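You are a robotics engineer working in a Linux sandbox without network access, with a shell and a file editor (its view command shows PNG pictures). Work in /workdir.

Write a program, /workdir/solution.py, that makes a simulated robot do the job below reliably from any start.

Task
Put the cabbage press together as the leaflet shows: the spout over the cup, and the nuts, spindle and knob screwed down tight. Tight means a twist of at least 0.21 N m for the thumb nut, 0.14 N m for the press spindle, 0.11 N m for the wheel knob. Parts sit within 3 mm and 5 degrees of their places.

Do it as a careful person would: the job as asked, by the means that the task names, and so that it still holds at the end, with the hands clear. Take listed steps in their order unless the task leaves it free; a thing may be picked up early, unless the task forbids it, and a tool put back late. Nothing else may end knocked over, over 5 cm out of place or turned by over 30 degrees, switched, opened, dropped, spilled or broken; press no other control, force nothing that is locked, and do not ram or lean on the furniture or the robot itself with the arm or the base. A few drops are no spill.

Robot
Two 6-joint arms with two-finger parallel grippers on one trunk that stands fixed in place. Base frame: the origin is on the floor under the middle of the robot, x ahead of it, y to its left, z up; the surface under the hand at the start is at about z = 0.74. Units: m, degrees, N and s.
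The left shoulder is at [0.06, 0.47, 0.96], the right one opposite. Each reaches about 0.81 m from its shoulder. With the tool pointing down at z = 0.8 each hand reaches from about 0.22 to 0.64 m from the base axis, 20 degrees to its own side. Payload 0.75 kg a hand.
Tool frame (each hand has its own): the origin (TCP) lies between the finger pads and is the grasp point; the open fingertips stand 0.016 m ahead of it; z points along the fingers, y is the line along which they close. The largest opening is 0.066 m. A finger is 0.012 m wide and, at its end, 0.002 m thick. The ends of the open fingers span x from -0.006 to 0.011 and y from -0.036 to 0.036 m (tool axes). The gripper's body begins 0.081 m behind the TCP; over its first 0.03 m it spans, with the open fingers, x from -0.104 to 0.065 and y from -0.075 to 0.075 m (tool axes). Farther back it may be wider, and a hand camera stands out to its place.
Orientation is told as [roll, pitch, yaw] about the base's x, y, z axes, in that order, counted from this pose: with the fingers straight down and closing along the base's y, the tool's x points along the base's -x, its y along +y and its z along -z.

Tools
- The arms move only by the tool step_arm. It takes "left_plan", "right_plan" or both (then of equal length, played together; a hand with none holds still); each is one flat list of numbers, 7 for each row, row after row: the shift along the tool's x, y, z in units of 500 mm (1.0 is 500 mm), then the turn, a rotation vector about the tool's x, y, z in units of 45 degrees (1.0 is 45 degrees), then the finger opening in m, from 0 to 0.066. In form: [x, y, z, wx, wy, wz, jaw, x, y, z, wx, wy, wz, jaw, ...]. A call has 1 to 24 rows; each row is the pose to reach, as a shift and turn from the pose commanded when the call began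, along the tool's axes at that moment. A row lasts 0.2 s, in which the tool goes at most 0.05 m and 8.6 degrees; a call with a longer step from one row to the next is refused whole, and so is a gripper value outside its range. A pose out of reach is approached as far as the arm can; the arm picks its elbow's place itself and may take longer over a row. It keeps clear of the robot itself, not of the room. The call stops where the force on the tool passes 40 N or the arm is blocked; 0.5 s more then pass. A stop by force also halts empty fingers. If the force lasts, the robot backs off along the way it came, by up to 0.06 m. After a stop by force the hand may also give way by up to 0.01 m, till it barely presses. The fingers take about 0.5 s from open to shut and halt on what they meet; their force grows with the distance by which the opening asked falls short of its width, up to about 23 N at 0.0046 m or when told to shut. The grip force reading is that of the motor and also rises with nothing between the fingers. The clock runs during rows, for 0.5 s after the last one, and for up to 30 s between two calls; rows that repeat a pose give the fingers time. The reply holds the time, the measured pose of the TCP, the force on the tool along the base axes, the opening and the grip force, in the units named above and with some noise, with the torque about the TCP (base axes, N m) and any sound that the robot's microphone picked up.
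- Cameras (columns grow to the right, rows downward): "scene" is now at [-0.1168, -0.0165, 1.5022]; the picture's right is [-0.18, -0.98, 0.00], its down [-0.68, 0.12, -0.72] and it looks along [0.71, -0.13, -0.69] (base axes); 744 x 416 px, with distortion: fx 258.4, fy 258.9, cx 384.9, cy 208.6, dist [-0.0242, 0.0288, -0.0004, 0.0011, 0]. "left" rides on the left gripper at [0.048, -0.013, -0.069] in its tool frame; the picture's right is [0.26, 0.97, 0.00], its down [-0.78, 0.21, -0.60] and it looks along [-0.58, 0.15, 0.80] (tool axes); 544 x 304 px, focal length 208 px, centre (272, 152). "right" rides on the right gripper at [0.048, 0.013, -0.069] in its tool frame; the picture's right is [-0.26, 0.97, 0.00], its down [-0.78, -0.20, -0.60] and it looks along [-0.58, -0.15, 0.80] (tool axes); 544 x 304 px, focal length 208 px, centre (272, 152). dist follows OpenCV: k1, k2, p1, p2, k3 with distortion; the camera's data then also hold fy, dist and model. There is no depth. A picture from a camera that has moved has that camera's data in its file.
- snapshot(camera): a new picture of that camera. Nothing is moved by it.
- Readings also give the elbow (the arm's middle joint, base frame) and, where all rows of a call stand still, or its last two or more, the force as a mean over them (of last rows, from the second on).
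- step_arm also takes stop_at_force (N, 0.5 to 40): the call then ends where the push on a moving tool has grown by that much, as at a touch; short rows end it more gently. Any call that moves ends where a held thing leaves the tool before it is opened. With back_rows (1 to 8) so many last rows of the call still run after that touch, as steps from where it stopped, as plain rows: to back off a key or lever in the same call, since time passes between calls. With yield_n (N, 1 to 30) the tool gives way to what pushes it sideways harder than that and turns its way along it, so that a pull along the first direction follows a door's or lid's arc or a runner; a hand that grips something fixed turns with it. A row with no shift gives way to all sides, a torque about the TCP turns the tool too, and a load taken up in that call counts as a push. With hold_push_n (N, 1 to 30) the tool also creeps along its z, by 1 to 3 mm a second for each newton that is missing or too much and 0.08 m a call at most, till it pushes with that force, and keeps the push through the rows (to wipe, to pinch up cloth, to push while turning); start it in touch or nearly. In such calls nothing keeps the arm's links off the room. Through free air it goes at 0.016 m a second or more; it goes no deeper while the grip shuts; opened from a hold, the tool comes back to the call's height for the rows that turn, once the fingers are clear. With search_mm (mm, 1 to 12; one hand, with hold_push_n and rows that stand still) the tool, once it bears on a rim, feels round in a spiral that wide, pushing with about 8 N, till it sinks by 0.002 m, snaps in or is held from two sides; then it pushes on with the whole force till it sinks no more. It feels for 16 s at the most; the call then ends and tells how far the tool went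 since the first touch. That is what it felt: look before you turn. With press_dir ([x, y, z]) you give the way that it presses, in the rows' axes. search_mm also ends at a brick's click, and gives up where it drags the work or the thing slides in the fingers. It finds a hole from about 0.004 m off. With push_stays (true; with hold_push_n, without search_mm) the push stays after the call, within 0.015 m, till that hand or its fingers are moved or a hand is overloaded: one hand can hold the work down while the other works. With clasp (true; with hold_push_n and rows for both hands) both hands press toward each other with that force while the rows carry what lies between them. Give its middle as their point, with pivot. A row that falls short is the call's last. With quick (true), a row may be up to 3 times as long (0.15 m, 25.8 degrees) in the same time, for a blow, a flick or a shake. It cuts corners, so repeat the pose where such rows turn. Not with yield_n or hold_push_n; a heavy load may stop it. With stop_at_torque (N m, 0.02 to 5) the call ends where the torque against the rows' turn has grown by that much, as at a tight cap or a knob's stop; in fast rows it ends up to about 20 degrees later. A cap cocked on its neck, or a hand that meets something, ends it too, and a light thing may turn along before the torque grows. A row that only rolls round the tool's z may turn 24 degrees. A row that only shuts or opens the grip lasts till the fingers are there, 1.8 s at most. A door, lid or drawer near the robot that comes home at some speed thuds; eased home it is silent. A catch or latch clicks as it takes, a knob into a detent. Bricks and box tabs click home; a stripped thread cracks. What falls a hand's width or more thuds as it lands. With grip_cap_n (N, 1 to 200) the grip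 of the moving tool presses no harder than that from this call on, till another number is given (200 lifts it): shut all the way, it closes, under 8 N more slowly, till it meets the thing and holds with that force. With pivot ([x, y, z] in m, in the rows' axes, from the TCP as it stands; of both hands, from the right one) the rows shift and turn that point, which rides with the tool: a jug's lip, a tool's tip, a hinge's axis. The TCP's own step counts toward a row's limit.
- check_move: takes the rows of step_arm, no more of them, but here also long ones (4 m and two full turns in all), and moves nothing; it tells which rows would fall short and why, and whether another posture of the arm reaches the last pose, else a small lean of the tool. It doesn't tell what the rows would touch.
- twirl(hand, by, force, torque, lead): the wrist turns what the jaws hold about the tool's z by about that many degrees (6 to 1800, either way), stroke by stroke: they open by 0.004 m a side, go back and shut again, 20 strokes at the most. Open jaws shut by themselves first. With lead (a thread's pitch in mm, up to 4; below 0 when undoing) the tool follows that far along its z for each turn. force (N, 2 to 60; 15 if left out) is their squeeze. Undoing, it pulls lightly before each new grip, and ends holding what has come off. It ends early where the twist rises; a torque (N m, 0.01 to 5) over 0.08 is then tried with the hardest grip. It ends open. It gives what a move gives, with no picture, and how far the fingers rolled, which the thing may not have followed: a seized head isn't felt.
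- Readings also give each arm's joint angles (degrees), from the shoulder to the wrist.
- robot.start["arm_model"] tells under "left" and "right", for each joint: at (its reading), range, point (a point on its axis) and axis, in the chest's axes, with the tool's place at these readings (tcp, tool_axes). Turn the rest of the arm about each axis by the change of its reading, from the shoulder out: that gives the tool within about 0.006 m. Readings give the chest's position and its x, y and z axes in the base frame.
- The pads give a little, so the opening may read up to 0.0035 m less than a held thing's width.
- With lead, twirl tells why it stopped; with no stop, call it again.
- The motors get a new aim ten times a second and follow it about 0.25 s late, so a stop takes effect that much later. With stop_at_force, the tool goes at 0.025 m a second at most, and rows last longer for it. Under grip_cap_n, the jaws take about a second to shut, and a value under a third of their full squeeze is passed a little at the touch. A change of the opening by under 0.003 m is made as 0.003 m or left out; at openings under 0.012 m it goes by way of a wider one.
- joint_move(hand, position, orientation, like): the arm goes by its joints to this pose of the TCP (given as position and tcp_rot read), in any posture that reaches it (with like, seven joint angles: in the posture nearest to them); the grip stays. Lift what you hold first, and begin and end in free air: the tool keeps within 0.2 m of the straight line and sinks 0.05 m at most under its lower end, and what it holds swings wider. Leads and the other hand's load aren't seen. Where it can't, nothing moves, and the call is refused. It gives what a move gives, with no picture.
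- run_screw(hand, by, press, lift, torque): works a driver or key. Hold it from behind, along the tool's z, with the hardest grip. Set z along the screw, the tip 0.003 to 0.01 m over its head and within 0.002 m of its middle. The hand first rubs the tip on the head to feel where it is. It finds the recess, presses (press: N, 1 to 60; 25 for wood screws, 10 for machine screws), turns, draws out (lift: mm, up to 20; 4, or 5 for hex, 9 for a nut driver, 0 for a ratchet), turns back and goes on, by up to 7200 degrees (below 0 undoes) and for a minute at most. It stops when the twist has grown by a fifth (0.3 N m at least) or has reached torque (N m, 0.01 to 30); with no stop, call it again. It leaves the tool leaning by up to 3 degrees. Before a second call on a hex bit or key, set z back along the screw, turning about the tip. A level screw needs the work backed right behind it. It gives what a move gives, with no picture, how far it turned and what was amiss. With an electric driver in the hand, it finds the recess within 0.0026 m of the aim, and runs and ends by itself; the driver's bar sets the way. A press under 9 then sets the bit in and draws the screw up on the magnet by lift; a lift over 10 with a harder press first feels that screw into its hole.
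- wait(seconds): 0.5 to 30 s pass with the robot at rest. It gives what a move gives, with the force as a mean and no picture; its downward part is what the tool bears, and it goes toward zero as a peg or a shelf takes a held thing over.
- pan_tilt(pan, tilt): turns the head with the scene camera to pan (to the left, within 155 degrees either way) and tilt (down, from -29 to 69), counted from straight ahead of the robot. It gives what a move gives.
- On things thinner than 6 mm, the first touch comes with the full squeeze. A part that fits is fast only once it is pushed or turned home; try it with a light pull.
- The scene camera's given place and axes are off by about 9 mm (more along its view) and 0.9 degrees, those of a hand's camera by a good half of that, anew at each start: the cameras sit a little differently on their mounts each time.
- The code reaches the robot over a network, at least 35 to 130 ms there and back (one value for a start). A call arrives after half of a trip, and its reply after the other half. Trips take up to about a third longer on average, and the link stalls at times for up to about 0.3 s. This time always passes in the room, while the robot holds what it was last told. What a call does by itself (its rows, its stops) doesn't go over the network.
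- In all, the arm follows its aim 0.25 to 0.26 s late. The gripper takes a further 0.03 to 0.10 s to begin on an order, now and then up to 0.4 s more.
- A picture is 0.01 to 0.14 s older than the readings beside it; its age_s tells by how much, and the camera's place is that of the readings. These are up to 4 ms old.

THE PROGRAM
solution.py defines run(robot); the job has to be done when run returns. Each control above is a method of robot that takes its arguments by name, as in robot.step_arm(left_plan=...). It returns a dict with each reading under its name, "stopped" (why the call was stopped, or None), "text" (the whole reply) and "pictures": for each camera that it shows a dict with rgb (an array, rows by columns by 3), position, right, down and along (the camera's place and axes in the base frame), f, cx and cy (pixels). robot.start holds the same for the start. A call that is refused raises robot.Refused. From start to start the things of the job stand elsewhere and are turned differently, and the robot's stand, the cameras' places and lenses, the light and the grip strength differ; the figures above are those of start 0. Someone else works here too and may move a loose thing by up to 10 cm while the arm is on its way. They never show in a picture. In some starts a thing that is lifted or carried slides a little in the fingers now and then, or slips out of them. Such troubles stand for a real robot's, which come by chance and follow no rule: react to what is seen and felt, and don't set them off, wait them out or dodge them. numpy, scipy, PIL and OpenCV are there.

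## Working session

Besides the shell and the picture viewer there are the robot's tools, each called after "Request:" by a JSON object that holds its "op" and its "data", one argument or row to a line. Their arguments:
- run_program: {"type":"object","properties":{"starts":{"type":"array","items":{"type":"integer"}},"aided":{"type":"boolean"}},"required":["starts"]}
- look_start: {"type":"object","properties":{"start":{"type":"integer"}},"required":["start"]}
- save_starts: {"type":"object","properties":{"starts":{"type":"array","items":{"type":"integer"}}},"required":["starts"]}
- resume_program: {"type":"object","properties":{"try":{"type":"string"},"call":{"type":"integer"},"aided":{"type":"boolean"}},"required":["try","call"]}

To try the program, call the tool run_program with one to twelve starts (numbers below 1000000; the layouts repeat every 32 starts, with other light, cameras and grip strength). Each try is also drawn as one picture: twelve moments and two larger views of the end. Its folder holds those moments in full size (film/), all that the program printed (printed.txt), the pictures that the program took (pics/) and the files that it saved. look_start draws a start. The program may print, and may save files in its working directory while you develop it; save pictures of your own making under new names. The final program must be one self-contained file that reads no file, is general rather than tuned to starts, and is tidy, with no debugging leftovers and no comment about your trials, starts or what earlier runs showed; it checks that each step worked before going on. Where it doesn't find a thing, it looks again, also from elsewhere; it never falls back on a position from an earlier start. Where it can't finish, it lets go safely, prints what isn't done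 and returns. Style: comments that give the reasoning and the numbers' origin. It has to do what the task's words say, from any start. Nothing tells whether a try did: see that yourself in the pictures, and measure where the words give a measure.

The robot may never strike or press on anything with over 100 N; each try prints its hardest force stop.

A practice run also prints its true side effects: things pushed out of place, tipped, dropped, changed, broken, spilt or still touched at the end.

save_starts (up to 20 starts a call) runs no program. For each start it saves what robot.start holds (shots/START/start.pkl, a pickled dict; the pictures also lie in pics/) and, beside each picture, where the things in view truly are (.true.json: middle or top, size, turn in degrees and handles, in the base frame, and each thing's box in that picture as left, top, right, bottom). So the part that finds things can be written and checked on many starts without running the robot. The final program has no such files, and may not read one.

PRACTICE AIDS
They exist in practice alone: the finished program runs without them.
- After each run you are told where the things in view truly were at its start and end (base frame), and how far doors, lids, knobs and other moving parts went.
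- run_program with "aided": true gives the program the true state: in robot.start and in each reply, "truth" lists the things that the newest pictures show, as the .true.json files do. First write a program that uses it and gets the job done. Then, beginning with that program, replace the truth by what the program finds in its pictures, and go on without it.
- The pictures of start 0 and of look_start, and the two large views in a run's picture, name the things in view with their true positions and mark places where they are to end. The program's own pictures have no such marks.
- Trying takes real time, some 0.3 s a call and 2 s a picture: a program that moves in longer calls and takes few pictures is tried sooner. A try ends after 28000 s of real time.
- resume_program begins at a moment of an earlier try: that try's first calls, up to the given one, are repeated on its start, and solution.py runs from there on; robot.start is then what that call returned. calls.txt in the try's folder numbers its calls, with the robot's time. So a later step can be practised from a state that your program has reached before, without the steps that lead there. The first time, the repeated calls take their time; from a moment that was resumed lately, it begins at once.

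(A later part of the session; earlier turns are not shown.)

View /workdir/runs/068_start264/film.png

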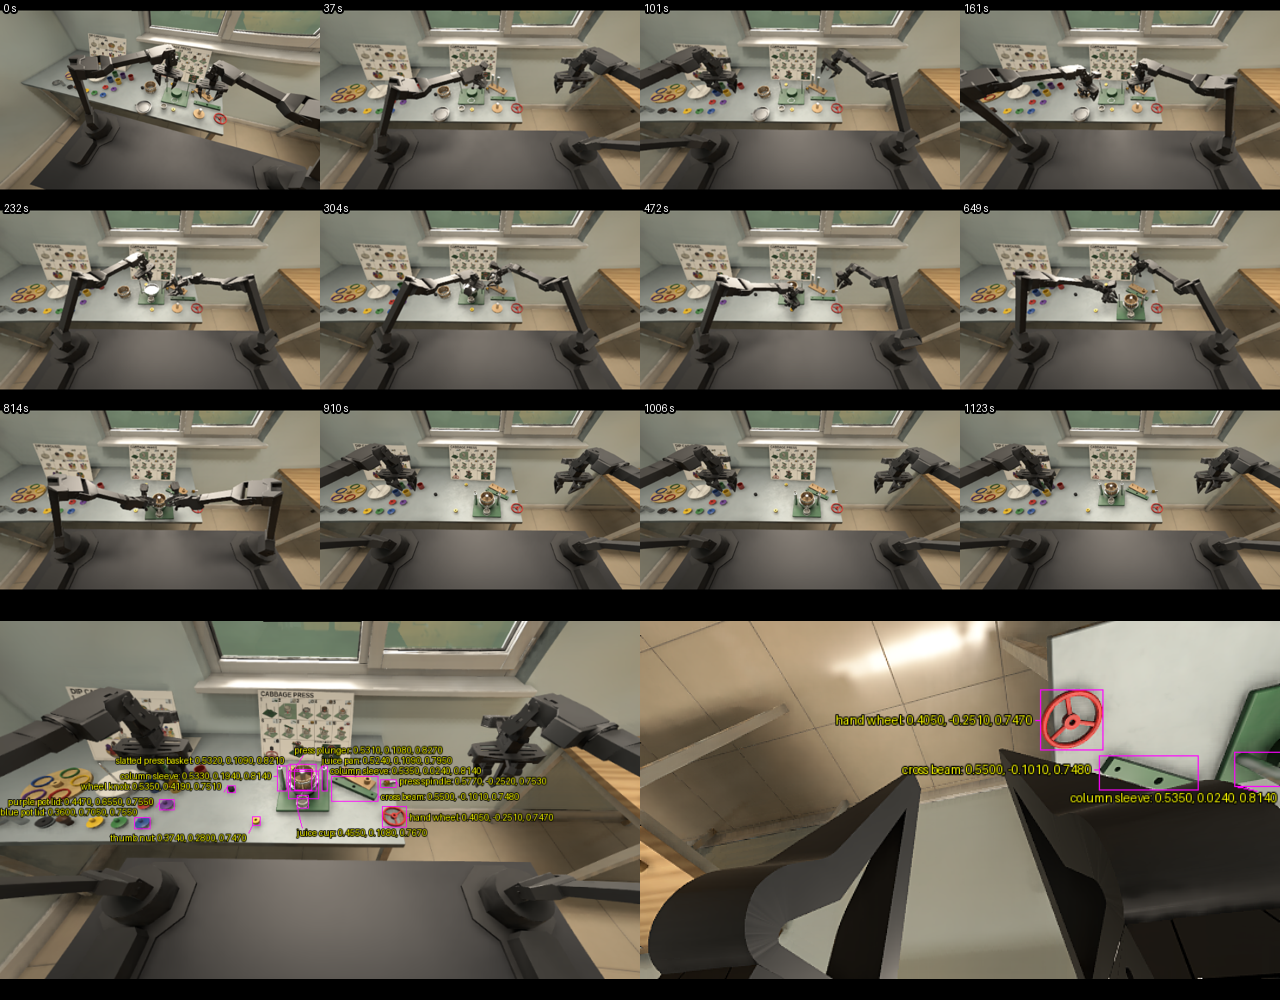

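```bash
cd /workdir; cat src/g3_bench.py
```

```text
from g2_plans import *

# ----------------------------------------------------------------------------
# Where the press stands while it is built. A nut can be spun only with the fingers upright, and no arm
# reaches far like that. So the press is slid toward the robot, and back to its place at the end;
# parts that lie in its way are laid aside first.
# ----------------------------------------------------------------------------

# In the leaflet's order: where a part's foot comes to rest, in mm from the pedestal's foot; the yaws that
# it may have there, in degrees (None: any); how many mm above that it meets its guide; and how far from
# a shoulder, in m, the hand can still put it there. A screw comes to rest on the start of its thread.
Seat = namedtuple('Seat', 'place yaws entry reach')
SEATS = {'cup': Seat((-77.5, 0, 13.8), None, 4.5, 0.71), 'pan': Seat((0, 0, 40), (180,), 6, 0.72),
         'basket': Seat((0, 0, 50), None, 5, 0.72), 'plunger': Seat((0, 0, 55), None, 57, 0.67),
         'sleeve right': Seat((0, -ROD_Y, 14), None, 153, 0.705), 'sleeve left': Seat((0, ROD_Y, 14), None, 153, 0.705),
         'beam': Seat((0, 0, 135), (90, -90), 32, 0.68),
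         'nut left': Seat((0, ROD_Y, 158), None, 9, 0.70), 'nut right': Seat((0, -ROD_Y, 158), None, 9, 0.70),
         'spindle': Seat((0, 0, 151), None, 0, 0.70), 'wheel': Seat((0, 0, 176), None, 26, 0.68),
         'knob': Seat((0, 0, 198.5), None, 4, 0.70)}
HOVER = 0.025                            # a part arrives this far over its guide
UPRIGHT_REACH = dict(nut=0.563, spindle=0.563, knob=0.552)       # by the arm's lengths, less 1 cm
POST_REACH = 0.77                        # for the nearly level hand that holds a rod
POST_OPENING = 0.036
# The prices of sliding the press once, and of laying a part aside: more where it may tip, roll or swing.
SLIDE = 1.0
RELAY = dict(dict.fromkeys(HOLDS, 1.8), nut=1.2, knob=1.2, beam=2.5, spindle=2.0, sleeve=8.0, board=np.inf, leaflet=np.inf)
Action = namedtuple('Action', 'what name how spots', defaults=[None])
NEAR_HOME = 0.03                         # the task allows 5 cm


def first_of(options):
    return next((option for option in options if option), None)


def seats(name, base):
    seat = SEATS[name]
    return base @ np.array([pose(np.multiply(seat.place, MM), about(2, yaw * DEG)) for yaw in seat.yaws or range(0, 360, 15)])


def seat_stop(world, name, others=None):
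    others = others or standing_parts(world, name)
    return Stop(world, name, seats(name, others['base']), SEATS[name].entry * MM + HOVER, others=others)


def loose_parts(world):
    return [name for name in standing_parts(world, 'base') if world.parents[name] is None]


def topples(world, name):
    """Off its peg a sleeve stands badly, so it is laid aside only where there is no other way."""
    return kind_of(name) == 'sleeve' and lean_of(world.at(name)) < 20 * DEG


def post_of(hand, base):
    return carry(base, np.array([0, ROD_Y * MM if hand == 'left' else -ROD_Y * MM, 0]))


def off_plate(points):
    """How far points, given in the base's frame, lie beside its plate; below 0 they are over it."""
    plate = SHAPES['base'][0]
    out = np.maximum(plate.low[:2] - points[..., :2], points[..., :2] - plate.high[:2])
    return np.linalg.norm(np.maximum(out, 0), axis=-1) + np.minimum(out.max(-1), 0)


def restings(name, T):
    """The poses over the origin in which a part that now has pose T may be laid on the table, the better first.

    A long part that lies stays so; a squat one that is upside down is righted by way of its side.
    """
    kind = kind_of(name)
    if kind not in ON_SIDE or lean_of(T) < 20 * DEG:
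        return [standing(0, 0)]
    return [standing(0, 0)] * (kind in SQUAT and bool(lean_of(T) < 130 * DEG)) + [lying(kind, ON_SIDE[kind])]


class Bench:
    """The part of the table that the kit lies on; front is the x of the table's near edge."""

    def __init__(self, world, front):
        self.world, self.home, self.relays = world, world.at('base'), dict.fromkeys(SEATS, 0)
        self.barred, self.stuck, self.unfit = [], set(), []        # places, parts and (part, place) that proved no good
        kit = np.vstack([self.skin(name) for name in standing_parts(world, 'leaflet')])
        self.low, self.high = np.array([front, kit[:, 1].min()]), kit[:, :2].max(0)

    def skin(self, name):
        return moved(self.world.at(name), SKIN[kind_of(name)])[:, :3]

    def places(self):
        """Where the pedestal might stand, with the plate all on the table; the first is where it does."""
        xs = np.arange(self.low[0] + 0.118, self.home[0, 3] + NEAR_HOME, 0.01)
        grid = np.array([(x, y, TABLE) for x in xs for y in np.arange(-0.16, 0.2, 0.01)])
        held = np.all([range_to(hand, grid + post_of(hand, self.home) - self.home[:3, 3]) < POST_REACH for hand in HANDS], 0)
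        for place in [self.world.at('base')[:3, 3], *self.barred]:
            held &= np.linalg.norm(grid - place, axis=1) > 0.016
        return np.vstack([self.world.at('base')[:3, 3], grid[held]])

    def in_way(self, name, places, base=None, margin=0.014):
        """Whether the plate comes too near to a part on its way to each of the places, from a pose or from where it is."""
        base, skin = self.world.at('base') if base is None else base, self.skin(name)
        outline = carry(inverse(base), np.c_[cv2.convexHull(skin[:, :2].astype(np.float32))[:, 0]] @ np.eye(2, 3))
        outline = np.vstack([np.linspace(a, b, 6) for a, b in zip(outline, np.roll(outline, 1, 0))])
        shifts = (places - base[:3, 3]) @ base[:3, :3]
        gap = np.min([off_plate(outline - share * shifts[:, None]).min(1) for share in np.linspace(0.1, 1, 7)], 0)
        return gap < min(margin, off_plate(outline).min() - 2 * MM)

    def efforts(self, name, places):
        """The price of building a part in with the press at each place: from where it lies, and once laid aside."""
        points, reach = places + self.home[:3, :3] @ np.multiply(SEATS[name].place, MM), SEATS[name].reach
        points[0] = seats(name, self.world.at('base'))[0, :3, 3]
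        slack = np.where(np.arange(len(places)) == 0, 0.008, 0)        # the press ends a little off the place aimed at
        far = np.array([range_to(hand, points) for hand in HANDS]) - slack
        price = np.where(far < reach, 1.8 * np.clip(1 - (reach - far) / 0.1, 0, 1) ** 3, np.inf)
        if kind_of(name) in UPRIGHT_REACH:
            price = price + np.where(far.min(0) < UPRIGHT_REACH[kind_of(name)], 0, np.inf)
        for place in (place for part, place in self.unfit if part == name):
            price[:, np.linalg.norm(places - place, axis=1) < 0.03 - slack] = np.inf
        ranges = np.array([range_to(hand, self.world.at(name)[:3, 3]) for hand in HANDS])
        beyond = ranges > max(0.72, ranges.min())        # such a hand gets the part only by way of the other one
        return (price + RELAY[kind_of(name)] * beyond[:, None]).min(0), price.min(0)

    def plan(self, names):
        """The cheapest places for the press while these parts go in, one for each: (price, places).

        A state of the search is the place and the set of parts laid aside so far.
        """
        places, loose = self.places(), loose_parts(self.world)
        hits = np.array([self.in_way(name, places) for name in loose])
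        blockers = [frozenset(name for name, hit in zip(loose, column) if hit) for column in hits.T]
        states = {(0, frozenset()): (0.0, [])}
        for k, name in enumerate(names):
            direct, relayed = self.efforts(name, places)
            cheapest = {aside: (price, way) for (_, aside), (price, way) in sorted(states.items(), key=lambda s: -s[1][0])}
            options = list(states.items())
            for aside, (price, way) in cheapest.items():
                for p in np.flatnonzero(np.isfinite(relayed[1:])) + 1:
                    more = blockers[p].difference(names[:k], aside)
                    toll = SLIDE + 2 * size(places[p] - places[way[-1] if way else 0]) + sum(RELAY[kind_of(n)] for n in more)
                    if more & self.stuck:                # later on there may be room for it
                        toll += 3 if way else np.inf
                    options.append(((p, aside | more), (price + toll, way)))
            states = {}
            for (p, aside), (price, way) in options:
                price += (relayed if name in aside else direct)[p]
                if price < states.get((p, aside), (np.inf,))[0]:
                    states[p, aside] = price, way + [p]
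        away = np.linalg.norm(places - self.home[:3, 3], axis=1) > NEAR_HOME
        price, way = min(((price + SLIDE * away[p], way) for (p, _), (price, way) in states.items()), default=(np.inf, []))
        return price, [None if p == 0 else pose(places[p], self.home[:3, :3]) for p in way]

    def hold(self, hand, goal):
        """How a hand holds its rod, low down, while the press slides to a goal: its poses, and the loose parts in its way."""
        world, start = self.world, self.world.at('base')
        path = np.linspace(post_of(hand, start), post_of(hand, goal), 5)
        aside, tilt, height = (a.reshape(-1, 1) for a in np.meshgrid(
            np.arange(-70, 71, 10) * DEG, np.arange(45, 86, 5) * DEG, np.arange(50, 91, 10) * MM))
        axes = aimed(heading_to(hand, path) + aside, tilt)
        T = pose(path + height[..., None] * EZ - 2 * MM * axes[..., 2], axes)
        T = np.concatenate([T[:, :1] @ pose(-BACK_OFF * EZ), T, T[:, -1:] @ pose(-BACK_OFF * EZ)], 1)
        cost = 0.3 * strain(hand, T).max(1) + ((height[:, 0] - 0.05) / 0.04) ** 2        # a high grip would tip the press
        cost += 1.5 * (1 - (axes[:, 2, :, 1] @ unit(path[-1] - path[0])) ** 2)          # pulled along the pads, a rod may slip out
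        cost += 1.5 * np.maximum(np.abs(aside[:, 0]) / (10 * DEG) - 4, 0)               # far aside, the wrist bears the load
        parts = standing_parts(world)
        press = Room(world, hand, {name: parts.pop(name) for name in list(parts) if 'base' in (name, world.parents[name])})
        best = np.inf, None, []
        for k in np.argsort(cost):
            if cost[k] >= best[0]:
                break
            balls = arm_cloud(hand, joints_for(hand, T[k])[0], POST_OPENING)
            gap = press.gaps(balls - np.c_[path[[0, 0, 1, 2, 3, 4, 4]] - path[0], np.zeros(7)][:, None]).min()
            if gap > 3 * MM:
                near = [name for name in parts if Room(world, hand, {name: parts[name]}, floor=False).gaps(balls).min() < 8 * MM]
                price = cost[k] + np.exp(-gap / (4 * MM)) + sum(np.inf if name in self.stuck else RELAY[kind_of(name)] for name in near)
                best = min(best, (price, T[k, 1:-1], near), key=lambda option: option[0])
        return best[1:]

    def aside_stop(self, name, bases, rest):
        """The free spots for a part, clear of the plate wherever it is going to stand; rest is its pose at the origin."""
        world, kind, here = self.world, kind_of(name), self.world.at(name)
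        middle = middle_of(name, rest) * [1, 1, 0]
        first, near = self.low + 0.045, np.arange(-0.06, 0.061, 0.015)        # the middle stays well inside the table's edges
        spots = [(x, y) for x in np.arange(first[0], self.high[0], 0.03) for y in np.arange(first[1], self.high[1], 0.03)]
        spots += [spot for spot in carry(here, MIDDLE[kind])[:2] + [(x, y) for x in near for y in near] if (spot > first).all()]
        poses = np.array([pose((*spot, 0), about(2, yaw_of(here) + turn * DEG)) @ shifted(rest, -middle)
                          for spot in spots for turn in range(0, 360, 30)])
        balls = moved(poses, SKIN[kind][::1 + len(SKIN[kind]) // 60])
        gap = np.minimum(Room(world, None, standing_parts(world, name), floor=False).gaps(balls), balls[..., 0].min(1) - self.low[0])
        gap = np.minimum(gap, 0.02 + (self.high - balls[..., :2]).min((1, 2)))
        for a, b in zip(bases, bases[1:]):
            for share in np.linspace(0, 1, 5):
                gap = np.minimum(gap, off_plate(carry(inverse(nudged(a, share * step_between(a, b))), balls[..., :3])).min(1) - 5 * MM)
        prices = 1.5 * np.linalg.norm(poses[:, :2, 3] - here[:2, 3], axis=1) + 3 * np.exp(-gap / 0.012)
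        return Stop(world, name, poses[gap > 0.016], prices=prices[gap > 0.016])

    def foreseen(self, name, later):
        """The other parts' poses when this one's turn comes; later tells where the press stands for each, in order."""
        world, base, others = self.world, later[name], standing_parts(self.world, name)
        others.update({other: base @ world.poses[other] for other in others if world.parents[other] == 'base'}, base=base)
        others.update({other: seats(other, base)[0] for other in list(later)[:list(later).index(name)]})
        return others

    def hemmed_in(self, name, later, gone=None):
        """Whether no hand will get at the part when its turn comes, even with another one gone."""
        others = {other: T for other, T in self.foreseen(name, later).items() if other != gone}
        stop = Stop(self.world, name, self.world.at(name), others=others)
        return best_move(stop, stop) is None

    def covers(self, name):
        """Whether the part lies on another one, which would lift it along."""
        room = Room(self.world, None, {name: self.world.at(name)}, floor=False)
        return any(room.gaps(moved(shifted(self.world.at(other), height * EZ), SKIN[kind_of(other)] * [1, 1, 1, 0])) < -1 * MM
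                   for other in loose_parts(self.world) if other != name and other in SEATS for height in (0.008, 0.015, 0.022))

    def relay(self, name, later, needed, via=(), desperate=False):
        """The action that lays a part aside where it can be taken up well for its seat, or None.

        Unless the relay is needed for that, any free spot does in the end. The press may first go via other poses.
        """
        bases = [self.world.at('base'), *via, *islice(later.values(), list(later).index(name) + 1)]
        stops = (self.aside_stop(name, bases, rest) for rest in restings(name, self.world.at(name)) if self.relays[name] < 5)
        return first_of(self.relay_to(spots, self.foreseen(name, later), needed, desperate) for spots in stops if len(spots.poses))

    def relay_to(self, spots, others, needed, desperate):
        world, name = self.world, spots.name
        grips, seat, onward = GRIPS[kind_of(name)], seat_stop(world, name, others), np.inf
        for hand in HANDS:
            second = seat.strains(hand, grips.poses) + grips.prices
            usable = np.flatnonzero(np.isfinite(second.min(0)) & (grips.prices < MAKESHIFT))
            second = [second[:, j].min() + seat.crowding(hand, second[:, j].argmin(), grips.poses[j], grips.widths[j]) for j in usable]
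            onward = np.minimum(onward, (spots.strains(hand, grips.poses[usable]) + second).min(1, initial=np.inf))
        spots.prices += onward if needed else np.minimum(onward, 8)
        source, options, prices = Stop(world, name, world.at(name)), [], spots.prices.copy()
        for _ in range(6):
            move = best_move(source, spots, desperate)
            if move is None:
                break
            after = best_move(Stop(world, name, move.goal, others=others), seat)
            options.append((min(after.cost if after else np.inf, 2 * MAKESHIFT), move))
            if options[-1][0] < MAKESHIFT:
                break
            spots.prices[np.linalg.norm(spots.poses[:, :3, 3] - move.goal[:3, 3], axis=1) < 0.04] = np.inf
        cost, move = min(options, key=lambda option: option[0], default=(np.inf, None))
        if move is None or needed and cost >= 2 * MAKESHIFT:
            return None
        spots.prices = prices + 3 * (spots.poses != move.goal).any((1, 2))        # the others are for a part that shifts in the hand
        return Action('relay', name, move, spots)

    def toward(self, goal, later):
        """The next action in sliding the press to a goal, or None if that proves no good."""
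        here = self.world.at('base')
        way = step_between(here, goal)
        for share in (1, 0.6, 0.35) if size(way[:3]) > 0.1 else (1,):        # one grip may not serve for a long way
            stage = nudged(here, share * way)
            holds = {hand: self.hold(hand, stage) for hand in HANDS}
            held = all(poses is not None for poses, _ in holds.values())
            if held:
                break
        blockers = [name for name in loose_parts(self.world) if self.in_way(name, goal[None, :3, 3])[0]]
        blockers += [name for _, near in holds.values() for name in near]
        if not held or set(blockers) - set(later):
            self.barred.append(goal[:3, 3])
            return None
        if not blockers:
            return Action('slide', 'base', (stage, {hand: poses for hand, (poses, _) in holds.items()}))
        action = first_of(self.relay(name, later, False, [goal]) for name in blockers)
        if action is None:
            self.stuck.update(blockers)
        return action

    def detour(self, name, later):
        """The next action in sliding the press to where it leaves a hand room to take a part, or None."""
        places, tried = self.places()[1:], []
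        prices = 2 * np.linalg.norm(places - self.world.at('base')[:3, 3], axis=1)
        prices += sum(np.where(self.in_way(other, places), RELAY[kind_of(other)], 0) for other in loose_parts(self.world))
        for place in places[np.argsort(prices)[:np.isfinite(prices).sum()]]:
            if all(size(place - other) > 0.03 for other in [self.world.at('base')[:3, 3], *tried]):
                tried.append(place)
                goal = pose(place, self.home[:3, :3])
                action = None if self.hemmed_in(name, {name: goal}) else self.toward(goal, later)
                if action:
                    return action
        return None

    def make_room(self, name, later):
        """The action that takes away a neighbour which keeps the hands from a part, or None."""
        near = [other for other in later if other != name and size((self.world.at(other) - self.world.at(name))[:2, 3]) < 0.22]
        return first_of(self.relay(other, later, False) for other in near if not self.hemmed_in(name, later, other))

    def rescue(self, later):
        """The action that gets a part out of a bad place while it can still be done, or None."""
        places = np.array([base[:3, 3] for base in later.values()])
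        for k, name in enumerate(later):
            action = kind_of(name) in ON_SIDE and self.covers(name) and self.relay(name, later, False)
            if not action and not self.in_way(name, places[:k + 1]).any() and self.hemmed_in(name, later):
                action = self.relay(name, later, True)
                if not action and k == 0:
                    action = self.make_room(name, later) or self.detour(name, later) or self.relay(name, later, False, desperate=True)
            if action:
                return action
        return None

    def refusals(self, name):
        return sum(part == name for part, _ in self.unfit)

    def put(self, name, later):
        """The action that puts a part in, or first lays it where it is easier to take; else None."""
        move = best_move(Stop(self.world, name, self.world.at(name)), seat_stop(self.world, name))
        awkward = move is None or move.cost > MAKESHIFT and not self.relays[name]
        if topples(self.world, name):
            awkward = move is None and self.refusals(name) >= 2
        return awkward and self.relay(name, later, True) or move and Action('put', name, move)

    def choose_twin(self, name):
        """A fallen part fits several poses alike; take it to lie in the one from which it is moved on most easily."""
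        world, T = self.world, self.world.at(name)
        if kind_of(name) == 'sleeve' and lean_of(T) > 20 * DEG:
            twins, target = [T, end_for_end(T, MIDDLE['sleeve'][2])], seat_stop(world, name)
        elif kind_of(name) in SQUAT and lean_of(T) > 130 * DEG:
            twins = T @ pose(axes=about(2, np.arange(0, 180, 30) * DEG))
            target = self.aside_stop(name, [world.at('base')] * 2, *restings(name, T))
        else:
            return
        moves = [best_move(Stop(world, name, twin), target) if len(target.poses) else None for twin in twins]
        world.recast(name, twins[np.argmin([move.cost if move else np.inf for move in moves])])

    def next_action(self, names):
        """What to do next so that these parts get into the press: a slide, a relay or the putting in of the first."""
        for name in names:
            self.choose_twin(name)
        sleeves = {name for name in names if topples(self.world, name)}
        return first_of(self.action_for(names, stuck) for stuck in [sleeves, set()][:1 + bool(sleeves)])

    def action_for(self, names, stuck):
        """The same, with some parts that are not to be laid aside for a slide."""
        here, self.barred, self.stuck = self.world.at('base'), [], stuck
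        swapped = [{'nut left': 'nut right', 'nut right': 'nut left'}.get(name, name) for name in names]
        orders = [names, swapped] if {*names} == {*swapped} else [names]
        for _ in range(20):
            (_, way), order = min(((self.plan(order), order) for order in orders), key=lambda option: option[0][0])
            if not way:
                break
            name, later = order[0], {name: here if T is None else T for name, T in zip(order, way)}
            action = self.rescue(later) or (self.put(name, later) if way[0] is None else self.toward(way[0], later))
            if action:
                return action
            if way[0] is None:
                if self.refusals(name) >= 3:
                    break
                self.unfit.append((name, here[:3, 3]))
        return None

    def way_home(self, names):
        """The next action in taking the press back, as near as it can go; these parts are still loose.

        A push on the slant falls nearly all to one arm, so where there is room the press first goes sideways.
        """
        here, self.stuck = self.world.at('base'), set()
        away = here[:3, 3] - self.home[:3, 3]
        clear = not any(self.in_way(name, self.home[None, :3, 3], shifted(self.home, away * EX))[0] for name in loose_parts(self.world))
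        offsets = [away * EX] if clear and np.abs(away[:2]).min() > 0.045 else []
        offsets += [short * about(2, aside * DEG) @ unit(away) for aside in (0, 50, -50, 100, -100) for short in (0.01, 0.02, NEAR_HOME)]
        offsets += [corner for corner in (away * EX, away * EY) if size(away - corner) > 0.02]
        return first_of(self.toward(shifted(self.home, offset), dict.fromkeys(names, here)) for offset in offsets)
```

```bash
cd /workdir; cat src/g2_plans.py; cat src/g_room.py
```

```text
from g_room import *

# ----------------------------------------------------------------------------
# Choosing grips, and places to look from.
# ----------------------------------------------------------------------------

WIDE = 0.066
LIFT = 0.04                              # a part is raised this far before it is carried; the board's pegs are shorter
BACK_OFF = 0.04                          # the hand waits this far before a grip, and leaves as far after it
# Where a part is gripped, in mm: the width between the pads, that spot's distance from the part's axis,
# its height, and how far before the TCP it lies (the tips reach to 16); then the price of that hold,
# and by how many degrees the pads are out of square with the axis.
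Hold = namedtuple('Hold', 'width radius height ahead price skew', defaults=[0, 0])
HOLDS = dict(cup=[Hold(47, 0, 18, 8)], pan=[Hold(2.6, 58.7, 23.5, 6)], basket=[Hold(4.7, 46, 50, 2)],
             plunger=[Hold(20.6, 0, 54, 5)], sleeve=[Hold(19.8, 0, 104, 4), Hold(19.8, 0, 85, 4, 0.3)],
             beam=[Hold(31.8, 0, 9, 10)], nut=[Hold(29, 0, 10, 9)], knob=[Hold(25.2, 0, 11, 8)],
             wheel=[Hold(8, 41.8, 7, 11.5)], spindle=[Hold(27.5, 0, 47.5, 8), Hold(6.8, 0, 67, 9, 1.0)],
             spout=[Hold(10.2, 73, 12.7, 10)])           # only to turn the pan by, once the basket is in
# Makeshift holds, to get a lying part out of a bad place, or to turn one that is upside down on its side.
MAKESHIFT, LAST_RESORT, SHANK = 4.0, 10.0, 13.2
RESCUES = dict(sleeve=[Hold(19.8, 0, height, 11, MAKESHIFT) for height in (40, 60, 80)],
               nut=[Hold(29, 0, 7, 12, MAKESHIFT), Hold(15, 0, 7.5, 10, MAKESHIFT + 1, 90)],
               knob=[Hold(25.2, 0, 9, 9, MAKESHIFT), Hold(23, 0, 11.5, 10, MAKESHIFT + 1, 90)],
               cup=[Hold(47, 0, 10, 8, MAKESHIFT), Hold(26, 0, 13, 5, MAKESHIFT + 1, 90)],
               spindle=[Hold(27.5, 0, 47.5, 8, MAKESHIFT), Hold(27.5, 0, 47.5, 12, MAKESHIFT + 0.5),
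                        *[Hold(SHANK, 0, height, 11, MAKESHIFT + 0.5) for height in (12, 26)], Hold(6.8, 0, 73, 11, MAKESHIFT + 1.5),
                        *[Hold(29.3, 0, 47.5, 9, MAKESHIFT + abs(skew) / 12, skew) for skew in (-30, -15, 15, 30)],
                        # Where its collar is out of reach, fingers that shut askew on the shank hold it or turn it their way.
                        *[Hold(15 + abs(skew) * 0.28, 0, 11, 13.5, LAST_RESORT, skew) for skew in (-52, -44, -30, 30, 44, 52)]])
AIR = 14 * MM                            # the fingers open this much wider than the part


class Grips:
    """All ways to grip one kind of part: tool poses in the part's frame, with widths and prices."""

    def __init__(self, kind):
        self.poses, self.widths, self.prices = np.zeros((0, 4, 4)), np.zeros(0), np.zeros(0)
        headings = np.arange(0, 360, 180 if kind in ('beam', 'spout') else 15)
        if kind in BY_WALL:
            self.add(HOLDS[kind], headings, np.arange(-50, 51, 10), (1, -1))
        else:
            self.add(HOLDS[kind], headings, np.arange(-110, 111, 10))
        if kind in RESCUES:              # a lying part has its y axis level
            self.add(RESCUES[kind], np.array([-12, 0, 12, 168, 180, 192]), np.r_[-150:-29:5, 30:151:5])

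    def add(self, holds, headings, tilts, sides=(0,)):
        heading, tilt, which, side = (a.ravel() for a in np.meshgrid(headings * DEG, tilts * DEG, range(len(holds)), sides))
        width, radius, height, ahead, price, skew = np.array(holds)[which].T
        axes = about(2, heading) @ about(0, skew * DEG) @ aimed(0 * heading, tilt)
        spot = radius[:, None] * np.where(side[:, None], side[:, None] * axes[..., 1], EX) + np.outer(height, EZ)
        self.poses = np.vstack([self.poses, pose((spot - ahead[:, None] * axes[..., 2]) * MM, axes)])
        self.widths = np.r_[self.widths, width * MM]
        self.prices = np.r_[self.prices, price + np.abs(side) * (tilt / (30 * DEG)) ** 2]       # a tilt at a wall lets the part swing


GRIPS = {kind: Grips(kind) for kind in HOLDS}


def backed_off(T, distance=BACK_OFF):
    """The tool drawn back from a grip, half along the fingers and half upward."""
    return shifted(T, distance * unit(EZ - T[..., :3, 2]))


def strain(hand, *poses, margin=4 * MM):
    """How awkward the worst of these poses is; infinite where one is not within reach by that margin."""
    worst = 0
    for T in poses:
        q, spare = joints_for(hand, T)
        tilt = np.arccos(np.clip(-T[..., 2, 2], -1, 1))
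        cost = ((tilt / (50 * DEG)) ** 2 + 3 * np.exp(-np.maximum(spare, 0) / 0.008) + 0.3 * (q[..., 3] / (60 * DEG)) ** 2
                + 0.15 * (q[..., 5] / np.pi) ** 2 + 0.5 * np.exp((JOINT_LOW[4] - q[..., 4]) / (10 * DEG)))
        worst = np.maximum(worst, np.where(spare > margin, cost, np.inf))
    return worst


class Stop:
    """One end of a move: the poses in which a part may be taken up or set down there, all alike but for
    place and yaw, each with a price; how far straight up the part goes from there; and the other parts' poses."""

    def __init__(self, world, name, poses, rise=LIFT, prices=0.0, others=None):
        self.world, self.name, self.rise, self.known = world, name, rise, {}
        self.others = others or standing_parts(world, name)
        self.poses = np.reshape(poses, (-1, 4, 4))
        self.prices = np.zeros(len(self.poses)) + prices

    def strains(self, hand, grips, leeway=0):
        """For each of the part's poses and each grip. It costs extra to hold the hand as it was when something went wrong."""
        balls = moved(self.poses[0] @ grips, np.vstack([BODY_BALLS, finger_cloud(GRIPS[kind_of(self.name)].widths.min())]))
        free = (balls[..., 2] - balls[..., 3]).min(-1) > TABLE - leeway
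        cost, T = np.full((len(self.poses), len(grips)), np.inf), self.poses[:, None] @ grips[free]
        cost[:, free] = strain(hand, T, backed_off(T), shifted(T, self.rise * EZ), margin=4 * MM - leeway) + self.prices[:, None]
        for mishap in self.world.mishaps[hand]:
            cost[:, free] += 0.7 * np.exp(-(((T - mishap) / [0.5, 0.5, 0.5, 0.08]) ** 2).sum((-1, -2)))        # within 20 degrees and 8 cm
        return cost

    def crowding(self, hand, k, grip, width):
        """How tight it is for the hand there; infinite where it would touch something."""
        T = self.poses[k] @ grip
        key = hand, (np.round(T, 4) + 0.0).tobytes()
            way = np.array([T, backed_off(T, 0.3 * BACK_OFF), backed_off(T)])
            gap = -np.inf
            if Room(self.world, hand, {self.name: self.poses[k]}).around(way, width + AIR) > 0:
                room = Room(self.world, hand, self.others, floor=False)
                gap = min(room.around(way, width + AIR), room.around(shifted(T, np.outer((0.5, 1), self.rise * EZ)), width))
            # The balls are a little larger than the hand, so in need it may graze another part.
            self.known[key] = 2 * np.exp(-gap / (4 * MM)) + 2 * MAKESHIFT * (gap < 0.5 * MM) if gap > -1 * MM else np.inf


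Move = namedtuple('Move', 'cost hand grip width goal')


def best_move(source, target, desperate=False, by=None):
    """The best hand and grip to bring a part from one stop to the other, or None.

    Crowding is slow to work out, so it is added only to the option that is the cheapest so far.
    """
    grips, options, rows = GRIPS[by or kind_of(source.name)], [], []
    for hand in HANDS:
        first = source.strains(hand, grips.poses)[0] + np.where(desperate | (grips.prices < LAST_RESORT), grips.prices, np.inf)
        usable = np.argsort(first)[:np.isfinite(first).sum()]
        if len(usable) * len(target.poses) > 1e5:            # too many to try: only the best grips that have room
            roomy = (j for j in usable if np.isfinite(source.crowding(hand, 0, grips.poses[j], grips.widths[j])))
            usable = np.fromiter(islice(roomy, int(1e5 / len(target.poses))), int)
        options += [(hand, grips.poses[j], grips.widths[j]) for j in usable]
        rows.append((first[usable] + target.strains(hand, grips.poses[usable])).T)
    total, checked = np.vstack(rows), set()
    while np.isfinite(total.min(initial=np.inf)):
        j, k = np.unravel_index(total.argmin(), total.shape)
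        hand, grip, width = options[j]
        if j not in checked:
            total[j] += source.crowding(hand, 0, grip, width)
            checked.add(j)
        elif (j, k) not in checked:
            total[j, k] += target.crowding(hand, k, grip, width) - 0.15          # near the best will do
            checked.add((j, k))
        else:
            return Move(total[j, k], hand, grip, width, target.poses[k])
    return None


def best_goal(target, hand):
    """The best of a stop's poses for the part as it now lies in the hand, or None."""
    grip = inverse(target.world.poses[target.name])
    cost = target.strains(hand, grip[None], leeway=3 * MM)[:, 0]
    for k in np.argsort(cost)[:min(np.isfinite(cost).sum(), 40)]:
        cost[k] += min(target.crowding(hand, k, grip, target.world.opening[hand]), 3)
        if cost.argmin() == k:
            break
    return target.poses[cost.argmin()] if np.isfinite(cost.min()) else None


def viewpoints(world, hand, point, far, slant, heading=None):
    """Tool poses that show a point from about that far and that slant off the vertical, best first."""
    turns = np.meshgrid(heading_to(hand, point) + np.arange(-80, 81, 20) * DEG, np.arange(-40, 61, 10) * DEG,
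                        np.array([0, -50, 50, -100, 100, -150, 150]) * DEG, far * np.array([0.85, 1, 1.2, 1.5, 1.9]))
    around, tilt, roll, distance = (a.ravel() for a in turns)
    axes, camera = aimed(around, tilt, roll), world.poses[hand + ' camera']
    sight = axes @ camera[:3, :3] @ unit(np.array([0, -0.38, 1]))        # above the fingers in the picture
    T = pose(point - distance[:, None] * sight - axes @ camera[:3, 3], axes)
    q = joints_for(hand, T)[0]
    cost = (0.5 * strain(hand, T) + ((np.arccos(-sight[:, 2]) - slant) / (20 * DEG)) ** 2 + 6 * np.log(distance / far) ** 2
            + 0.2 * np.abs(q - world.posture(hand)).max(1))
    if heading is not None:
        cost += (wrap(np.arctan2(sight[:, 1], sight[:, 0]) - heading) / (35 * DEG)) ** 2
    return T[np.argsort(cost)[:np.isfinite(cost).sum()]]
from f_sight import *

# ----------------------------------------------------------------------------
# Room to move: the arms and what they carry are clouds of balls, the rest are solids.
# ----------------------------------------------------------------------------


def moved(T, balls):
    """Balls carried by one pose or by many."""
    centres = balls[:, :3] @ np.swapaxes(T[..., :3, :3], -1, -2) + T[..., None, :3, 3]
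    return np.concatenate([centres, np.broadcast_to(balls[:, 3:], centres.shape[:-1] + (1,))], -1)


def finger_cloud(opening):
    one = FINGER_BALLS + [0, opening / 2, 0, 0]
    return np.vstack([one, one * [1, -1, 1, 1]])


def arm_cloud(hand, q, opening, load=None):
    """The balls of an arm in one posture or many; load is more balls, in the tool's frame."""
    _, _, rolled, bent, tool = links(hand, q)
    forearm = np.array([(0, 0, -z, 0.045) for z in np.arange(0, 0.31, 0.05)])
    in_tool = [finger_cloud(opening), BODY_BALLS] + ([] if load is None else [load])
    return np.concatenate([moved(tool, np.vstack(in_tool)), moved(rolled, forearm),
                           moved(bent, np.array([(0, 0, 0.04, 0.042)]))], -2)


def standing_parts(world, *but):
    return {name: world.at(name) for name in world.parts() if world.parents[name] not in HANDS and name not in but}


class Room:
    """The things that one arm has to keep clear of: parts by name and pose, the other arm's balls, and the table."""

    GUARD = 0.014                        # the robot refuses to come this near to its own body
    FAR = 0.04                           # gaps wider than this are all the same

    def __init__(self, world, hand=None, parts=None, other=None, floor=True):
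        self.parts = standing_parts(world) if parts is None else parts
        # While a part is lost, the arms stay higher than the tallest loose one, a sleeve on its peg.
        self.hand, self.other, self.floor = hand, other, floor and TABLE + (0.125 if world and world.lost else 0)

    def gaps(self, balls):
        """The free space round each cloud of balls (... x balls x 4)."""
        flat = balls.reshape(-1, 4)
        points, gap = flat[:, :3], np.full(len(flat), self.FAR)
        if self.floor:
            gap = np.minimum(gap, np.minimum(points[:, 2] - self.floor, PLATFORM.distance(points) - self.GUARD) - flat[:, 3])
        for name, T in self.parts.items():
            kind = kind_of(name)
            near = np.flatnonzero(np.linalg.norm(points - carry(T, MIDDLE[kind]), axis=1) < BOUND[kind] + flat[:, 3] + self.FAR)
            if len(near):
                local = carry(inverse(T), points[near])
                off = np.min([solid.distance(carry(inverse(solid.frame), local)) for solid in SHAPES[kind]], 0)
                gap[near] = np.minimum(gap[near], off - flat[near, 3])
        if self.other is not None:
            apart = cKDTree(self.other[:, :3]).query(points, 6, distance_upper_bound=0.14)
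            radii = np.r_[self.other[:, 3], 0][apart[1]]
            gap = np.minimum(gap, (apart[0] - radii).min(1) - flat[:, 3])
        return gap.reshape(balls.shape[:-1]).min(-1)

    def around(self, T, opening, load=None):
        """The least free space round the arm at some tool poses."""
        return float(np.min(self.gaps(arm_cloud(self.hand, joints_for(self.hand, T)[0], opening, load))))
```

```bash
cd /workdir/dev; ls; wc -l mock.py; cat mock.py | cut -c1-200
```

```text
__pycache__
aimerr.py
ba.py
bench.py
brass.py
build.py
calw.py
col.py
det.py
det2.py
dry.py
dry2.py
ed.py
err.py
err2.py
exp.py
fing.py
fing2.py
flip.py
fric.py
geo.py
guard.py
haul.py
haul2.py
haul3.py
haul4.py
inhand.py
lag.py
lags.py
lay.py
layouts
layouts_new
lg.sh
lint.py
load.py
mock.py
mock2.py
mont.py
mouth2.py
off.py
pan.py
pics.py
proto.py
prv.py
rec.py
replay.py
riv.py
sag.py
shape.py
show.py
showfit.py
spc.py
spfit.py
spfit2.py
spfront.py
spfront2.py
spfront3.py
spmine.py
spout.py
sprect.py
sprect2.py
stick.py
stick2.py
stub.py
sum.py
t1.py
t2.py
t3.py
t4.py
t5.py
t6.py
t7.py
top.py
tr.py
turn.py
vac.py
why.py
wide.py
wide2.py
xl.py
zoom.py
138 mock.py
"""mock.py LAYOUT.. : the job on a kinematic stand-in, with fits replaced by the truth. Finds crashes and planning dead ends."""
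import sys; sys.path[:0]=['/workdir/dev','/workdir/src']
from rec import *
import n_job,i_eyes,m_search
from n_job import *
import dry,lay,traceback,json
class Refused(Exception): pass
def layout(s,w):
    f=f'/workdir/dev/layouts/{s%32}.pkl'
    if os.path.exists(f):
        P,front=pickle.load(open(f,'rb'))
        for n,T in P.items(): w.add(n,T,doubt(1,1))
        return front
    dry.fill(w,dry.merged(lay.things(s)),spin=np.random.default_rng(s).uniform(0,6.28)); b=w.at('base')[:3,3]; w.add('leaflet',standing(b[0]+.165,b[1]),doubt(1,1)); return b[0]-.25
def rest(n,T):
    k=kind_of(n); m=middle_of(n,T)*[1,1,0]
    if lean_of(T)<.6 or k not in ON_SIDE: return standing(*T[:2,3],yaw_of(T))
    return shifted(lying(k,180) if lean_of(T)>2.5 else lying(k,ON_SIDE[k],np.degrees(np.arctan2(T[1,2],T[0,2]))),m)
class Robot:
    Refused=Refused
    def __init__(s,n):
        s.start=pickle.load(open(f'/workdir/shots/{n%32}/start.pkl','rb')); w=World(s.start); s.front=layout(n,w); s.T={k:w.at(k) for k in w.parts()}
        s.q={h:w.joints[h].copy() for h in HANDS}; s.cmd={h:tool_at(h,s.q[h]+sag(h,s.q[h],0)) for h in HANDS}; s.open=dict.fromkeys(HANDS,.066); s.held=dict.fromkeys(HANDS); s.on=set(); s.t=0; s.M=dic
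    def reading(s,stopped=None):
        r=dict(time_s=round(s.t,1),stopped=stopped,text=stopped or '')
        for h in HANDS:
            T=tool_at(h,s.q[h]); r[h+'_position']=T[:3,3]; r[h+'_tcp_rot']=Rotation.from_matrix(T[:3,:3]@FINGERS_DOWN).as_euler('xyz',degrees=True)
            r.update({h+'_ft_force':[0,0,0],h+'_moment':[0,0,s.M[h]],h+'_gripper_width':s.open[h],h+'_gripper_force':33 if s.held[h] else 0,h+'_joint angles':[0]*7})
        return r
    def seat(s,n): return s.T['base']@pose(np.multiply(SEATS[n].place,MM))
    def go(s,h,T):
        c,sp=joints_for(h,T); q=s.q[h]; A=tool_at(h,q)
        if joints_for(h,T)[0][4]<5*DEG: print('wrist straight')
        n=s.held[h][0] if s.held[h] else None
        for _ in range(3):
            g=sag(h,q,WEIGHT.get(kind_of(n or 'x'),0)); f=FRICTION+LOADED_FRICTION*abs(g); q=np.clip(s.q[h],c-g-f,c-g+f)
        d=q[5]-s.q[h][5]; s.q[h]=q; B=tool_at(h,q)
        if n and n!='base':
            if n in s.on and kind_of(n) in THREADS:
                th=THREADS[kind_of(n)]; z=s.T[n][2,3]-d/2/np.pi*th.pitch*MM; lo=s.seat(n)[2,3]-th.length*MM
                s.wind[n]=s.wind.get(n,0)+max(lo-z,0)/MM/th.pitch*360; s.T[n][2,3]=max(z,lo); s.M[h]=.14+min(.45,.026*s.wind[n])
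            else:
                s.T[n]=B@s.held[h][1]; near=size((s.T[n]-s.seat(n))[:2,3])<6*MM; lo=s.seat(n)[2,3] if near else rest(n,s.T[n])[2,3]-(0.004 if n=='spindle' else 0)
                if s.T[n][2,3]<lo and B[2,3]<A[2,3]+1e-4:
                    B=shifted(B,(lo-s.T[n][2,3])*EZ); s.q[h]=joints_for(h,B)[0]; s.T[n]=B@s.held[h][1]
    def jaw(s,h,j):
        T=tool_at(h,s.q[h])
        if s.held[h] and j>s.open[h]:
            n=s.held[h][0]; s.held[h]=None
            if n!='base' and n not in s.on:
                if size((s.T[n]-s.seat(n))[:2,3])<3*MM: s.T[n]=pose(s.seat(n)[:3,3],about(2,yaw_of(s.T[n])+(n=='pan' and not s.events and not s.events.append(1))*.15)); s.on.add(n)
                else: s.T[n]=rest(n,s.T[n])
        if not s.held[h]:
            if j<s.open[h]:
                ys=np.linspace(-s.open[h]/2,s.open[h]/2,133)
                for z in (.008,.011) if not any("nut" in n and lean_of(U)>2 and size((U-T)[:3,3])<.04 for n,U in s.T.items()) else (.013,):
                  for x in (0,.002,-.002):
                    P=carry(T,np.c_[0*ys+x,ys,0*ys+z])
                    for n,U in s.T.items():
                        if s.held[h]: break
                        ins=np.min([so.distance(carry(inverse(U@so.frame),P)) for so in SHAPES[kind_of(n)]],0)<0
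                        if n=='base': ins=np.min([so.distance(carry(inverse(U@so.frame),carry(T,np.c_[0*ys+x,ys,0*ys+z-.006]))) for so in SHAPES['base']],0)<0
                        if ins.any() and np.ptp(ys[ins])>j:
                            post=abs(carry(inverse(s.T['base']),T[:3,3])[2]-.07)<.04 and (n=='base' or 'sleeve' in n and n in s.on)
                            s.open[h]=np.ptp(ys[ins])+.0003; s.held[h]=('base',T[:3,3]-post_of(h,s.T['base'])) if post else (n,inverse(T)@U)
                            if n in s.on and kind_of(n) not in THREADS and not post: s.on.remove(n)
            if not s.held[h]: s.open[h]=j
    def step_arm(s,left_plan=None,right_plan=None,**o):
        plans={h:np.reshape(p,(-1,7)) for h,p in (('left',left_plan),('right',right_plan)) if p is not None}; c0=dict(s.cmd); s.t+=.7
        for h,p in plans.items():
            assert len(p)<=24; Ts=[np.eye(4)]+[pose(r[:3]*.5,turn(r[3:6]*45*DEG)) for r in p]
            for A,B in zip(Ts,Ts[1:]):
                d=step_between(A,B)
                if size(d[:3])>.0501 or size(d[3:])>(24 if size(d[:3])<.001 else 8.61)*DEG: raise Refused(f'row too long {d}')
        for k in range(len(next(iter(plans.values())))):
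            s.t+=.2
            for h,p in plans.items():
                r=p[k]; s.cmd[h]=c0[h]@pose(r[:3]*.5,turn(r[3:6]*45*DEG)); s.go(h,s.cmd[h]); s.jaw(h,r[6])
                if not s.held[h] or k%2==0:
                    g=Room(None,h,{n:T for n,T in s.T.items() if not(s.held[h] and (n==s.held[h][0] or s.held[h][0]=='base' and n in s.on))}).gaps(arm_cloud(h,s.q[h],s.open[h]))
                    if g<s.worst[0]: s.worst=(float(g),f't={s.t:.0f}')
            if all(s.held[h] and s.held[h][0]=='base' for h in HANDS):
                l,r=(tool_at(h,s.q[h])[:3,3]-s.held[h][1] for h in HANDS); B=standing(*(l+r)[:2]/2,np.arctan2(*(l-r)[1::-1])-np.pi/2); D=B@inverse(s.T['base'])
                for n in s.on: s.T[n]=D@s.T[n]
                s.T['base']=B
        return s.reading()
    def joint_move(s,hand,position,orientation,like=None):
        s.cmd[hand]=pose(position,Rotation.from_euler('xyz',orientation,degrees=True).as_matrix()@FINGERS_DOWN); s.go(hand,s.cmd[hand]); s.t+=.9; return s.reading()
    def pan_tilt(s,**k): return s.reading()
def picture(s,camera): s.arms.robot.t+=.2; return None
class F:
    def __init__(s,r): s.r=r
    def holds(s): return s.r is True
    def fails(s): return s.r is False
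def fit(*a): return F(fit0(*a))
def fit0(s,camera,pic,name):
    w,R=s.world,s.arms.robot
    if name in HANDS or name not in R.T: return None
    if camera!='scene':
        p=carry(inverse(w.at(camera+' camera')),carry(w.at(name),MIDDLE[kind_of(name)]))
        if p[2]<0 or abs(p[0]/p[2])>1.5 or abs(p[1]/p[2])>1.: return None
    if size((R.T[name]-w.at(name))[:3,3])>.1 or size(middle_of(name,R.T[name])-middle_of(name,w.at(name)))>.02: return False
    if w.parents[name] is None and lean_of(R.T[name])>.4 and name!='spindle': R.T[name]=pose(middle_of(name,R.T[name])-w.at(name)[:3,:3]@MIDDLE[kind_of(name)],w.at(name)[:3,:3])
    w.loosen(name,doubt(1,1)); w.assume(name,None,R.T[name],np.eye(6),[.1*MM]*3+[.1*DEG]*3)
    for h in HANDS: w.offsets[h]*=0; w.slop[h]*=0
    w.poses[name]=inverse(w.at(w.parents[name]))@R.T[name]; return True
def survey(s):
    R=s.arms.robot; s.world.cov*=1e-6
    for n,T in R.T.items(): s.world.add(n,T.copy(),doubt(1,1))
    for h in HANDS: s.arms.play({h:s.arms.line(h,shifted(s.arms.aim[h],max(1.06-s.arms.aim[h][2,3],0)*EZ))}); s.arms.play({h:s.arms.line(h,PARK[h])})
    return R.front
def refind(s,*a):
    R=s.arms.robot
    for n,T in R.T.items():
        if n in s.world.poses and s.world.parents[n] is None: s.world.add(n,T.copy(),doubt(1,1))
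    for h in HANDS: s.arms.travel(h,PARK[h])
    s.world.lost.clear()
def find_mouth(s,hand):
    w=s.world; T=w.at('pan')
    if not s.face(hand, carry(T, MOUTH), 0.15, 55 * DEG, yaw_of(T) + np.pi): print('no mouth view',hand); return False
    e=carry(inverse(T),w.at(hand+' camera')[:3,3])-MOUTH; s.arms.robot.views.append((round(size(e),2),round(np.degrees(np.arctan2(e[1],e[0]))),round(np.degrees(np.arcsin(e[2]/size(e))))))
    return fit0(s,hand,None,'pan')
Eyes.find_mouth=find_mouth
Eyes.picture,Eyes.fit,Search.survey,Search.update=picture,fit,survey,refind
def one(n,verbose=False,hook=None):
    R=Robot(n); S['quiet']=not verbose; j=Job(R); acts=[]; act=j.act; t0=time.process_time()
    def rec(a):
        acts.append(f'>>({a.how[0][0,3]:.2f},{a.how[0][1,3]:.2f})' if a.what=='slide' else ('~' if a.what=='relay' else '')+f'{a.name[:2]}{a.name[-1]}:{a.how.hand[0]}{a.how.cost:.1f}')
        if hook: hook(R,j,a)
        return act(a)
    j.act=rec
    try: j.run(); end='done' if len(R.on)==12 else 'INCOMPLETE'
    except Trouble as t: end=f'TROUBLE {t}'
    except Exception: end='CRASH '+traceback.format_exc()[-900:]
    print(n,' '.join(acts),'|',end,f't={R.t:.0f} gap={R.worst[0]*1000:.0f}@{R.worst[1]} cpu={time.process_time()-t0:.0f} {R.views}',flush=True)
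if __name__=='__main__':
    for n in sys.argv[1:]:
        if n!='-v': one(int(n),'-v' in sys.argv)
```

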